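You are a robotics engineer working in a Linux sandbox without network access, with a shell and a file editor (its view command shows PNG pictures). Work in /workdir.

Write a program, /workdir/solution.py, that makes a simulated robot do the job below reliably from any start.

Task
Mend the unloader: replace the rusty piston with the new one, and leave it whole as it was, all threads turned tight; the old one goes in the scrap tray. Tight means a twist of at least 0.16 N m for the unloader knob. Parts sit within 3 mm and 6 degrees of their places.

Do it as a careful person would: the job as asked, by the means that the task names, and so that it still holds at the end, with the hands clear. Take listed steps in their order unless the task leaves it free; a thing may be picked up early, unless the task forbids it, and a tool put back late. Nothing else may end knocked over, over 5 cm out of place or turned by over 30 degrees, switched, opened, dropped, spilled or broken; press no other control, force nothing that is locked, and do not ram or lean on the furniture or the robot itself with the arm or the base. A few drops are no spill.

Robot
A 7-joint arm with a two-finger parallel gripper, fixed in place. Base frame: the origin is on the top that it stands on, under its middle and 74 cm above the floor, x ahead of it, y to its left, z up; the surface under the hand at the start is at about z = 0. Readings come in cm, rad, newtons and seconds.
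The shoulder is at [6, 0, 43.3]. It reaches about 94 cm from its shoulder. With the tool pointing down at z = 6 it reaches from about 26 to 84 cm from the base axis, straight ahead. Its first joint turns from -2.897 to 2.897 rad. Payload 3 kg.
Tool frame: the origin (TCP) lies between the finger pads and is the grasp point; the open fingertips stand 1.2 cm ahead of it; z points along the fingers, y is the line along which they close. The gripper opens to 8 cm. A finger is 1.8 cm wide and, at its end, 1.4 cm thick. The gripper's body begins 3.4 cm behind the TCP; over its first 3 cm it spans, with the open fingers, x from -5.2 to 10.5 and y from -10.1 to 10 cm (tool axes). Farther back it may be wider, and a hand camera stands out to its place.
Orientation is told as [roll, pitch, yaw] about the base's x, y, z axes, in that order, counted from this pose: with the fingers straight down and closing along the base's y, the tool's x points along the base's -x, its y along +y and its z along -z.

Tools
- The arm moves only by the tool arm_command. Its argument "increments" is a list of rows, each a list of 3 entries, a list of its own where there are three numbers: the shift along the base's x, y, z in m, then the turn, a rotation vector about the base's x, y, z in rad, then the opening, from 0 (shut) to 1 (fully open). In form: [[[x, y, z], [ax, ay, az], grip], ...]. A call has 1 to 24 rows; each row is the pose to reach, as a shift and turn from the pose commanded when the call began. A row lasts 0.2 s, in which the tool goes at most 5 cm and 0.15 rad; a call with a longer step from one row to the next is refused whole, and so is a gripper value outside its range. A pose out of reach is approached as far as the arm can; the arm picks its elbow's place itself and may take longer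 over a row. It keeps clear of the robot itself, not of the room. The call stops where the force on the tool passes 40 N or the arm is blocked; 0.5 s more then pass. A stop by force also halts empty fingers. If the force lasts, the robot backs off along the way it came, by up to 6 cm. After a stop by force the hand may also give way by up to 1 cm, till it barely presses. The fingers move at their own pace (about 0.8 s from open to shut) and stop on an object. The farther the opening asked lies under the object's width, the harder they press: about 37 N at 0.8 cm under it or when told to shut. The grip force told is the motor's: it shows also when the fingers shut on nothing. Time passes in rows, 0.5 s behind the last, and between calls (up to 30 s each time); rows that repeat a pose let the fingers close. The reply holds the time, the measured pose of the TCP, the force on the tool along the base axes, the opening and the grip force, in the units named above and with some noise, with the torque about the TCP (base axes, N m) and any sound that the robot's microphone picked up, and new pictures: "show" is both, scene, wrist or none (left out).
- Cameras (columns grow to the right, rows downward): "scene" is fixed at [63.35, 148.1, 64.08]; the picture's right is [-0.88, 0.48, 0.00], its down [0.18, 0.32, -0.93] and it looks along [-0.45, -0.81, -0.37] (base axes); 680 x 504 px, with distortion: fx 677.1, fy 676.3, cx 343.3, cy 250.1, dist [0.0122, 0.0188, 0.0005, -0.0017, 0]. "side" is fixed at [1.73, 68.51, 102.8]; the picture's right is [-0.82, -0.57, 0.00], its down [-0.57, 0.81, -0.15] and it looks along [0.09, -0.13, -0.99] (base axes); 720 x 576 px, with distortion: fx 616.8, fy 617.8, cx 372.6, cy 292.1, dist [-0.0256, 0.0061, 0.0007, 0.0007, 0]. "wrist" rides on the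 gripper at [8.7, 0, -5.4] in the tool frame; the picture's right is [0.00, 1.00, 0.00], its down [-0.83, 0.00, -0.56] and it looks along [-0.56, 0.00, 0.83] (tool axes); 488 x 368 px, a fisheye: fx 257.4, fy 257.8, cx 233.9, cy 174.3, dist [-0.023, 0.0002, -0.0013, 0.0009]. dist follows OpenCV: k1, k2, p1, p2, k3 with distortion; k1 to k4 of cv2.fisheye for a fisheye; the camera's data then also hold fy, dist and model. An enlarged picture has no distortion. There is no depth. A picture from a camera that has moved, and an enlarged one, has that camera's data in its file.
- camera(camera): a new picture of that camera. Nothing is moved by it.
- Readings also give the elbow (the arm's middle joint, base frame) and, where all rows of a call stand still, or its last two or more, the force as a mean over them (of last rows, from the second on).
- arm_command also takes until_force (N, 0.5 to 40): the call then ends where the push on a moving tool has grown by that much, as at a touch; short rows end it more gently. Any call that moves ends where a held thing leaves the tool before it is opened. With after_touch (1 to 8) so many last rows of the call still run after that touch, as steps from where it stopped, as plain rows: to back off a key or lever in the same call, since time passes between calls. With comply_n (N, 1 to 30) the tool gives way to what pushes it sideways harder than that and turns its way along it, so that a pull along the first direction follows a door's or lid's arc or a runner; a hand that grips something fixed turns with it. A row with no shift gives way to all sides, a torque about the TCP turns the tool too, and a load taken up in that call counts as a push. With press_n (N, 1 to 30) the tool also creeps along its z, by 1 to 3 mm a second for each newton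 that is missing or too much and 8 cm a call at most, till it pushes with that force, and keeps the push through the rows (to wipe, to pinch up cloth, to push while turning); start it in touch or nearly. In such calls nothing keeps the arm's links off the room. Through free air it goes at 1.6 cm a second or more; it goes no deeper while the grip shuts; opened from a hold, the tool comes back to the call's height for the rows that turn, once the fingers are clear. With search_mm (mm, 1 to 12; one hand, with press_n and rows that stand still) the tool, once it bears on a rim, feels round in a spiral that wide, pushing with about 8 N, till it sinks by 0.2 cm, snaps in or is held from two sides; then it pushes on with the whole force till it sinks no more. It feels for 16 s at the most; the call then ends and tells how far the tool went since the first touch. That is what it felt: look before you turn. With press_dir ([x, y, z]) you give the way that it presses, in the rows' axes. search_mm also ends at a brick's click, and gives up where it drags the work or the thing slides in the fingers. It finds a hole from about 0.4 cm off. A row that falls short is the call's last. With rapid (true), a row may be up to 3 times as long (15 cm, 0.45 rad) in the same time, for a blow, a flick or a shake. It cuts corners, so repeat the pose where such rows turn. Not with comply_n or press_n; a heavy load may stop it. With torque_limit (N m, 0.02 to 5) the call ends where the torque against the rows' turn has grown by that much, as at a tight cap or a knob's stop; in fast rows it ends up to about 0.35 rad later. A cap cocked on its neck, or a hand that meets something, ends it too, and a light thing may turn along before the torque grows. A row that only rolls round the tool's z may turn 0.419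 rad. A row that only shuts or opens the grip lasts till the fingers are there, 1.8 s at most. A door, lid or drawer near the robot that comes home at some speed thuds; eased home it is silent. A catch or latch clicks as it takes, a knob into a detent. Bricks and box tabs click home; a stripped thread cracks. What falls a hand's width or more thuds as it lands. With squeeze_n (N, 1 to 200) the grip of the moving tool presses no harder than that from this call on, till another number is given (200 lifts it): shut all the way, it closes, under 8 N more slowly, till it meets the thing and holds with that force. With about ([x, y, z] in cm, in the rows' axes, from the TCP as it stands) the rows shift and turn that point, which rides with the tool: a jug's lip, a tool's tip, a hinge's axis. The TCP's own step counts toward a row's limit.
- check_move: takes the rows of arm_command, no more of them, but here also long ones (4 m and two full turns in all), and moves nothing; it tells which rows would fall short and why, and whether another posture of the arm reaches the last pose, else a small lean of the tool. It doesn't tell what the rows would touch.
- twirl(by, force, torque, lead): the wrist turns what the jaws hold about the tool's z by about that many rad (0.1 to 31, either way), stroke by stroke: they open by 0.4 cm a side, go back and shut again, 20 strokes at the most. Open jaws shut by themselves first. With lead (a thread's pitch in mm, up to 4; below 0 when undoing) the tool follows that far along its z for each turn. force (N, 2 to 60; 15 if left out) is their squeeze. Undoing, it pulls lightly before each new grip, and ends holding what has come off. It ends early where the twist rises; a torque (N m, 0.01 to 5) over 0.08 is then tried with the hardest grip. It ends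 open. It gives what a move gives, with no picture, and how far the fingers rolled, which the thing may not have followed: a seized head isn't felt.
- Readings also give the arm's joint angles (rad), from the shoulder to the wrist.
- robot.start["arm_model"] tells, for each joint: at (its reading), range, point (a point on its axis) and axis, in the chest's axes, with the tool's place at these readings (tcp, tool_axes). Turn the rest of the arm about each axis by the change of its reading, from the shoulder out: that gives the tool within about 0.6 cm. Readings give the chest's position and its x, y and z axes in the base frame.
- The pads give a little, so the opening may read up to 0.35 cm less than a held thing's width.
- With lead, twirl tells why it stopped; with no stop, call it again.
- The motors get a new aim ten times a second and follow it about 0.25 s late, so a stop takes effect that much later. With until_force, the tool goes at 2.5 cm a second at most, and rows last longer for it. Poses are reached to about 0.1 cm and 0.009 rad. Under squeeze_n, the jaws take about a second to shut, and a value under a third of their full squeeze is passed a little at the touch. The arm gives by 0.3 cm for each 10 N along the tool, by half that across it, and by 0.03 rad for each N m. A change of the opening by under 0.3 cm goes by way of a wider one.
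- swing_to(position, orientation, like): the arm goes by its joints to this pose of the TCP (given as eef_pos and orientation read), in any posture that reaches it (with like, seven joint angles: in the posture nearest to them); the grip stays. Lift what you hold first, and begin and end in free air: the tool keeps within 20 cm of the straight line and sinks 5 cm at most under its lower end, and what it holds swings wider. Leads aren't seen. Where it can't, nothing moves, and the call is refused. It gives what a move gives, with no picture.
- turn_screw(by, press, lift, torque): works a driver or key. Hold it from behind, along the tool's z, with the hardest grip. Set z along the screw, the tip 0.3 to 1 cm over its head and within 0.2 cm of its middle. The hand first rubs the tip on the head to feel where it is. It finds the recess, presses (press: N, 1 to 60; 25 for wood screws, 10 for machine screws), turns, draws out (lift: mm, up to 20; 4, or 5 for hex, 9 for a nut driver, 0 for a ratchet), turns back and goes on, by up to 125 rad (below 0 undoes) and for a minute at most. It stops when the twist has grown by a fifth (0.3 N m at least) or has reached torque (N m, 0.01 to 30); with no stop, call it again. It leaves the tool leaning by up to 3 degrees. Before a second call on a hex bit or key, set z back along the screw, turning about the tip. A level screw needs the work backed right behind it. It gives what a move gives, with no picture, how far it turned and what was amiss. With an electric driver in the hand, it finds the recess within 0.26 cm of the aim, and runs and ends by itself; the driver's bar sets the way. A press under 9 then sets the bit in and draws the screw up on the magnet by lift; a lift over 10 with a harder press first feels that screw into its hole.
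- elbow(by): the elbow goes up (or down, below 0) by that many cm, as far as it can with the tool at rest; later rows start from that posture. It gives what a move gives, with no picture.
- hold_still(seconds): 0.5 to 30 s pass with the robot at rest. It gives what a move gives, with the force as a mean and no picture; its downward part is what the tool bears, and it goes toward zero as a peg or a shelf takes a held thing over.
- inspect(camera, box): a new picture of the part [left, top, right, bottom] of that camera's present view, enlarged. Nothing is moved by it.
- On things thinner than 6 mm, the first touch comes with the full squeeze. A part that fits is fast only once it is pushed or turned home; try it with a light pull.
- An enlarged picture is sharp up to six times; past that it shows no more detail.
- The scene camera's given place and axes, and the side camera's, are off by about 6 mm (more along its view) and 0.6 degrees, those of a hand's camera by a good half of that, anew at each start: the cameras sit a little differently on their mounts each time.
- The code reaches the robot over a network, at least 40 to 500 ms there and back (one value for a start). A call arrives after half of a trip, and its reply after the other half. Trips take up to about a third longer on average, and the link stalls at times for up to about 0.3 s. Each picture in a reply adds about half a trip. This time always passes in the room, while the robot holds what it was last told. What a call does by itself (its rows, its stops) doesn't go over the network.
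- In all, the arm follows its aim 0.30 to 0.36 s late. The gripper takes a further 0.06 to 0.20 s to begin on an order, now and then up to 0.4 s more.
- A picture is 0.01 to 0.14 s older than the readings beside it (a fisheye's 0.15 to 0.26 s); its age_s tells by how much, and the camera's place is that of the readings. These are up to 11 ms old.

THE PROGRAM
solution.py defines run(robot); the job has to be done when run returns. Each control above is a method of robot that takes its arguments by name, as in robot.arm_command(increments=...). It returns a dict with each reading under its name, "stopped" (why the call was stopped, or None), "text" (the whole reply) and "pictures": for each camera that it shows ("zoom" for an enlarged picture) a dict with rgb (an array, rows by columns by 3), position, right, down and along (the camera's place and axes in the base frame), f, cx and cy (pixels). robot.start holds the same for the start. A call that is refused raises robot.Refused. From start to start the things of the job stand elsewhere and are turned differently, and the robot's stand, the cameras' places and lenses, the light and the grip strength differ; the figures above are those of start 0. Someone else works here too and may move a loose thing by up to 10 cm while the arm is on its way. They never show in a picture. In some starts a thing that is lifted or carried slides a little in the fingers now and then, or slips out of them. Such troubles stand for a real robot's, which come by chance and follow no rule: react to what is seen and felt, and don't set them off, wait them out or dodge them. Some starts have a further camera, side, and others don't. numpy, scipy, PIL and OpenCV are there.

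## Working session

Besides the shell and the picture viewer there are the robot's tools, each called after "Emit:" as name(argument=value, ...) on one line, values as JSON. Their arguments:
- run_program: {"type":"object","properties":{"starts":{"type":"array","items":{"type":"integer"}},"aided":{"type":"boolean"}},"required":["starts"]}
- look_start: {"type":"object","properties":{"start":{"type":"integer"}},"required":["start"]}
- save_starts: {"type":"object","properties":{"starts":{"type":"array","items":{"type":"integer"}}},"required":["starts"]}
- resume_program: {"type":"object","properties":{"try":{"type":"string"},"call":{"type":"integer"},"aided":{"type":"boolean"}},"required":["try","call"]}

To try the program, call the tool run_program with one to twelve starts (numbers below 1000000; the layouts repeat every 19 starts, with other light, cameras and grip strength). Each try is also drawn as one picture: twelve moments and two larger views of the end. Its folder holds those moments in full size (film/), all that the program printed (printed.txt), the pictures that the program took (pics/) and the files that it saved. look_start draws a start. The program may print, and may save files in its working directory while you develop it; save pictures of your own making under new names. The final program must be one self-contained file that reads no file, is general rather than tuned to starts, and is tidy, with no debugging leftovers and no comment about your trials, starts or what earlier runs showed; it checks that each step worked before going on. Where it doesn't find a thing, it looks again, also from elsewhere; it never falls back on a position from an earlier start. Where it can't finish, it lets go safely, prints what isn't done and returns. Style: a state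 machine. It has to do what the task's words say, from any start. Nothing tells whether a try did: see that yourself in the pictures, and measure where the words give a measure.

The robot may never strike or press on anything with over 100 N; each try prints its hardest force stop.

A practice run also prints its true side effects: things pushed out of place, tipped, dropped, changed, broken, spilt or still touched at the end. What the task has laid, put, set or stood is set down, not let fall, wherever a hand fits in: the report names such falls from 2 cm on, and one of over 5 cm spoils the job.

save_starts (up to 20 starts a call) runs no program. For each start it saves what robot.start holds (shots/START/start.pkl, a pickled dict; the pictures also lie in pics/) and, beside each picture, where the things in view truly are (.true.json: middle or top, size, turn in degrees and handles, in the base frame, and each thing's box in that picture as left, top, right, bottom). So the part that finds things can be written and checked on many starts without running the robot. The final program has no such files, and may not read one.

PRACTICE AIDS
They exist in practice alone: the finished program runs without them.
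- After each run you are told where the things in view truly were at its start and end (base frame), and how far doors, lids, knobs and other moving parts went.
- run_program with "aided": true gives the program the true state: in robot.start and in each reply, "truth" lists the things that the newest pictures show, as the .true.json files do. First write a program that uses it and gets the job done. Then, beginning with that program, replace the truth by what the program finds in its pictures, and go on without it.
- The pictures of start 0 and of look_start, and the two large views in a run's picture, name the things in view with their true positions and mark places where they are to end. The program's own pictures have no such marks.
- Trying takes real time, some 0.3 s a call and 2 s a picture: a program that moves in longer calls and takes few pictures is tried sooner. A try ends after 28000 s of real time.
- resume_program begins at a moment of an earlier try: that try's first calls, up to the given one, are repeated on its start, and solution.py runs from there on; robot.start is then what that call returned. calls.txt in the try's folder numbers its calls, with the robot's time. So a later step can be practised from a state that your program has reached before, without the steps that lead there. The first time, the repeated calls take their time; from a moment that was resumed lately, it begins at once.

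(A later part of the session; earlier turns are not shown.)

View /workdir/v/end028.png

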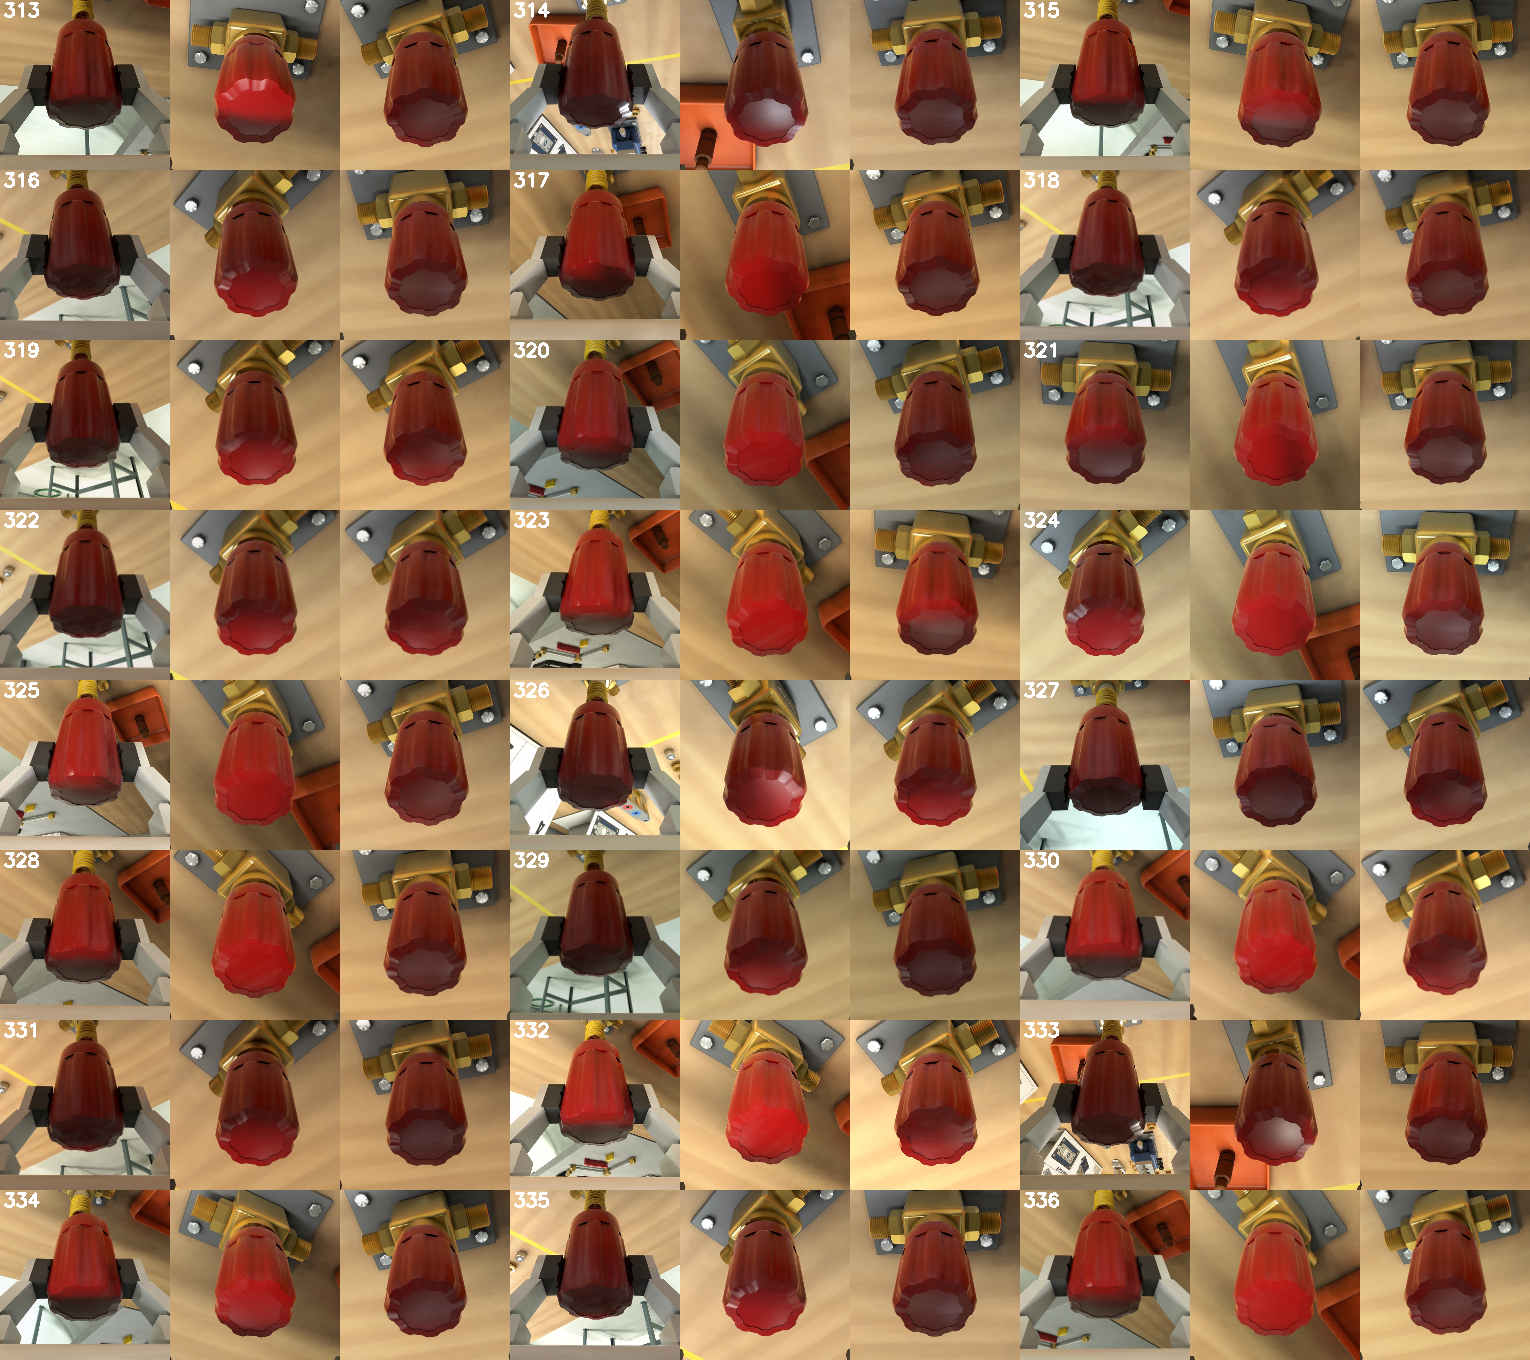

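View /workdir/v/scene028.png

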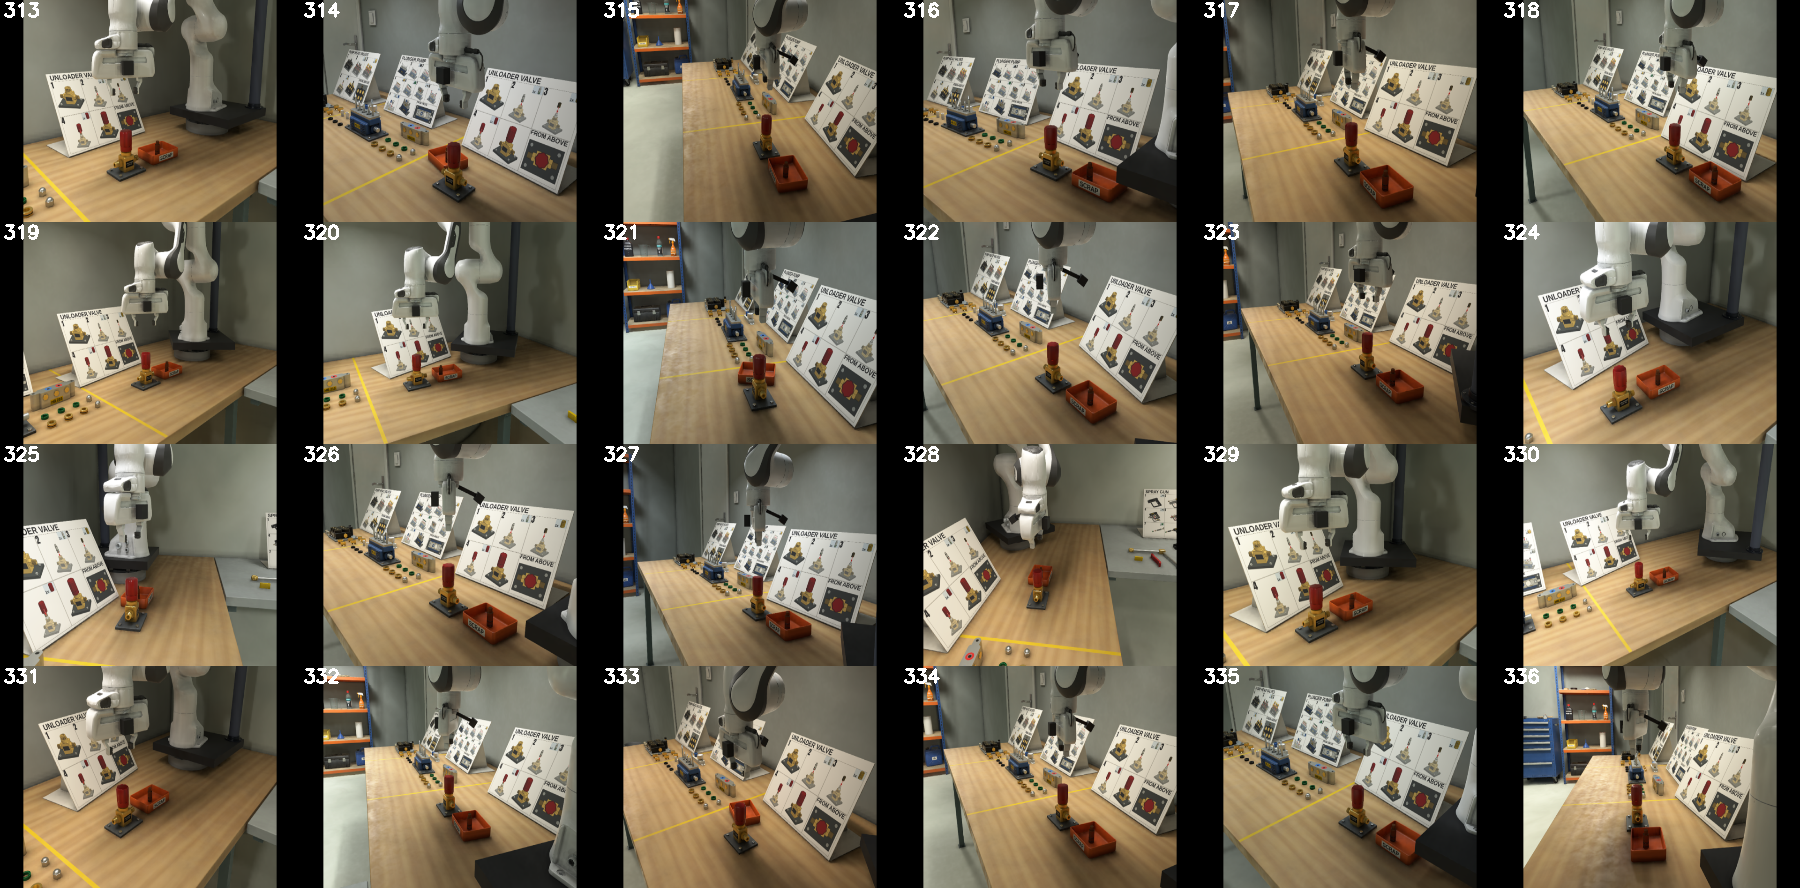

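```bash
cd /workdir && python - <<'E'
import glob,cv2,numpy as np
rows=[]
for d in ('runs/027_start321','runs/027_start324'):
    z=sorted(glob.glob(d+'/pics/*_zoom.png'))
    im=np.hstack([cv2.resize(cv2.imread(f),(200,200)) for f in z[-7:]]); cv2.putText(im,d[-3:],(3,16),0,0.6,(255,255,255),2); rows.append(im)
cv2.imwrite('v/two.png',np.vstack(rows))
E
```

```text
(no output)
```

View /workdir/v/two.png

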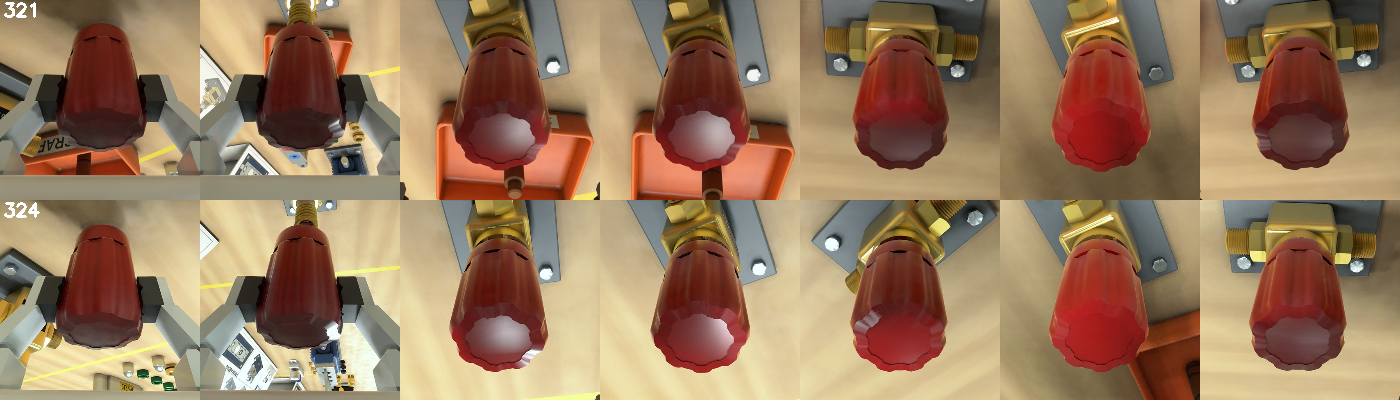

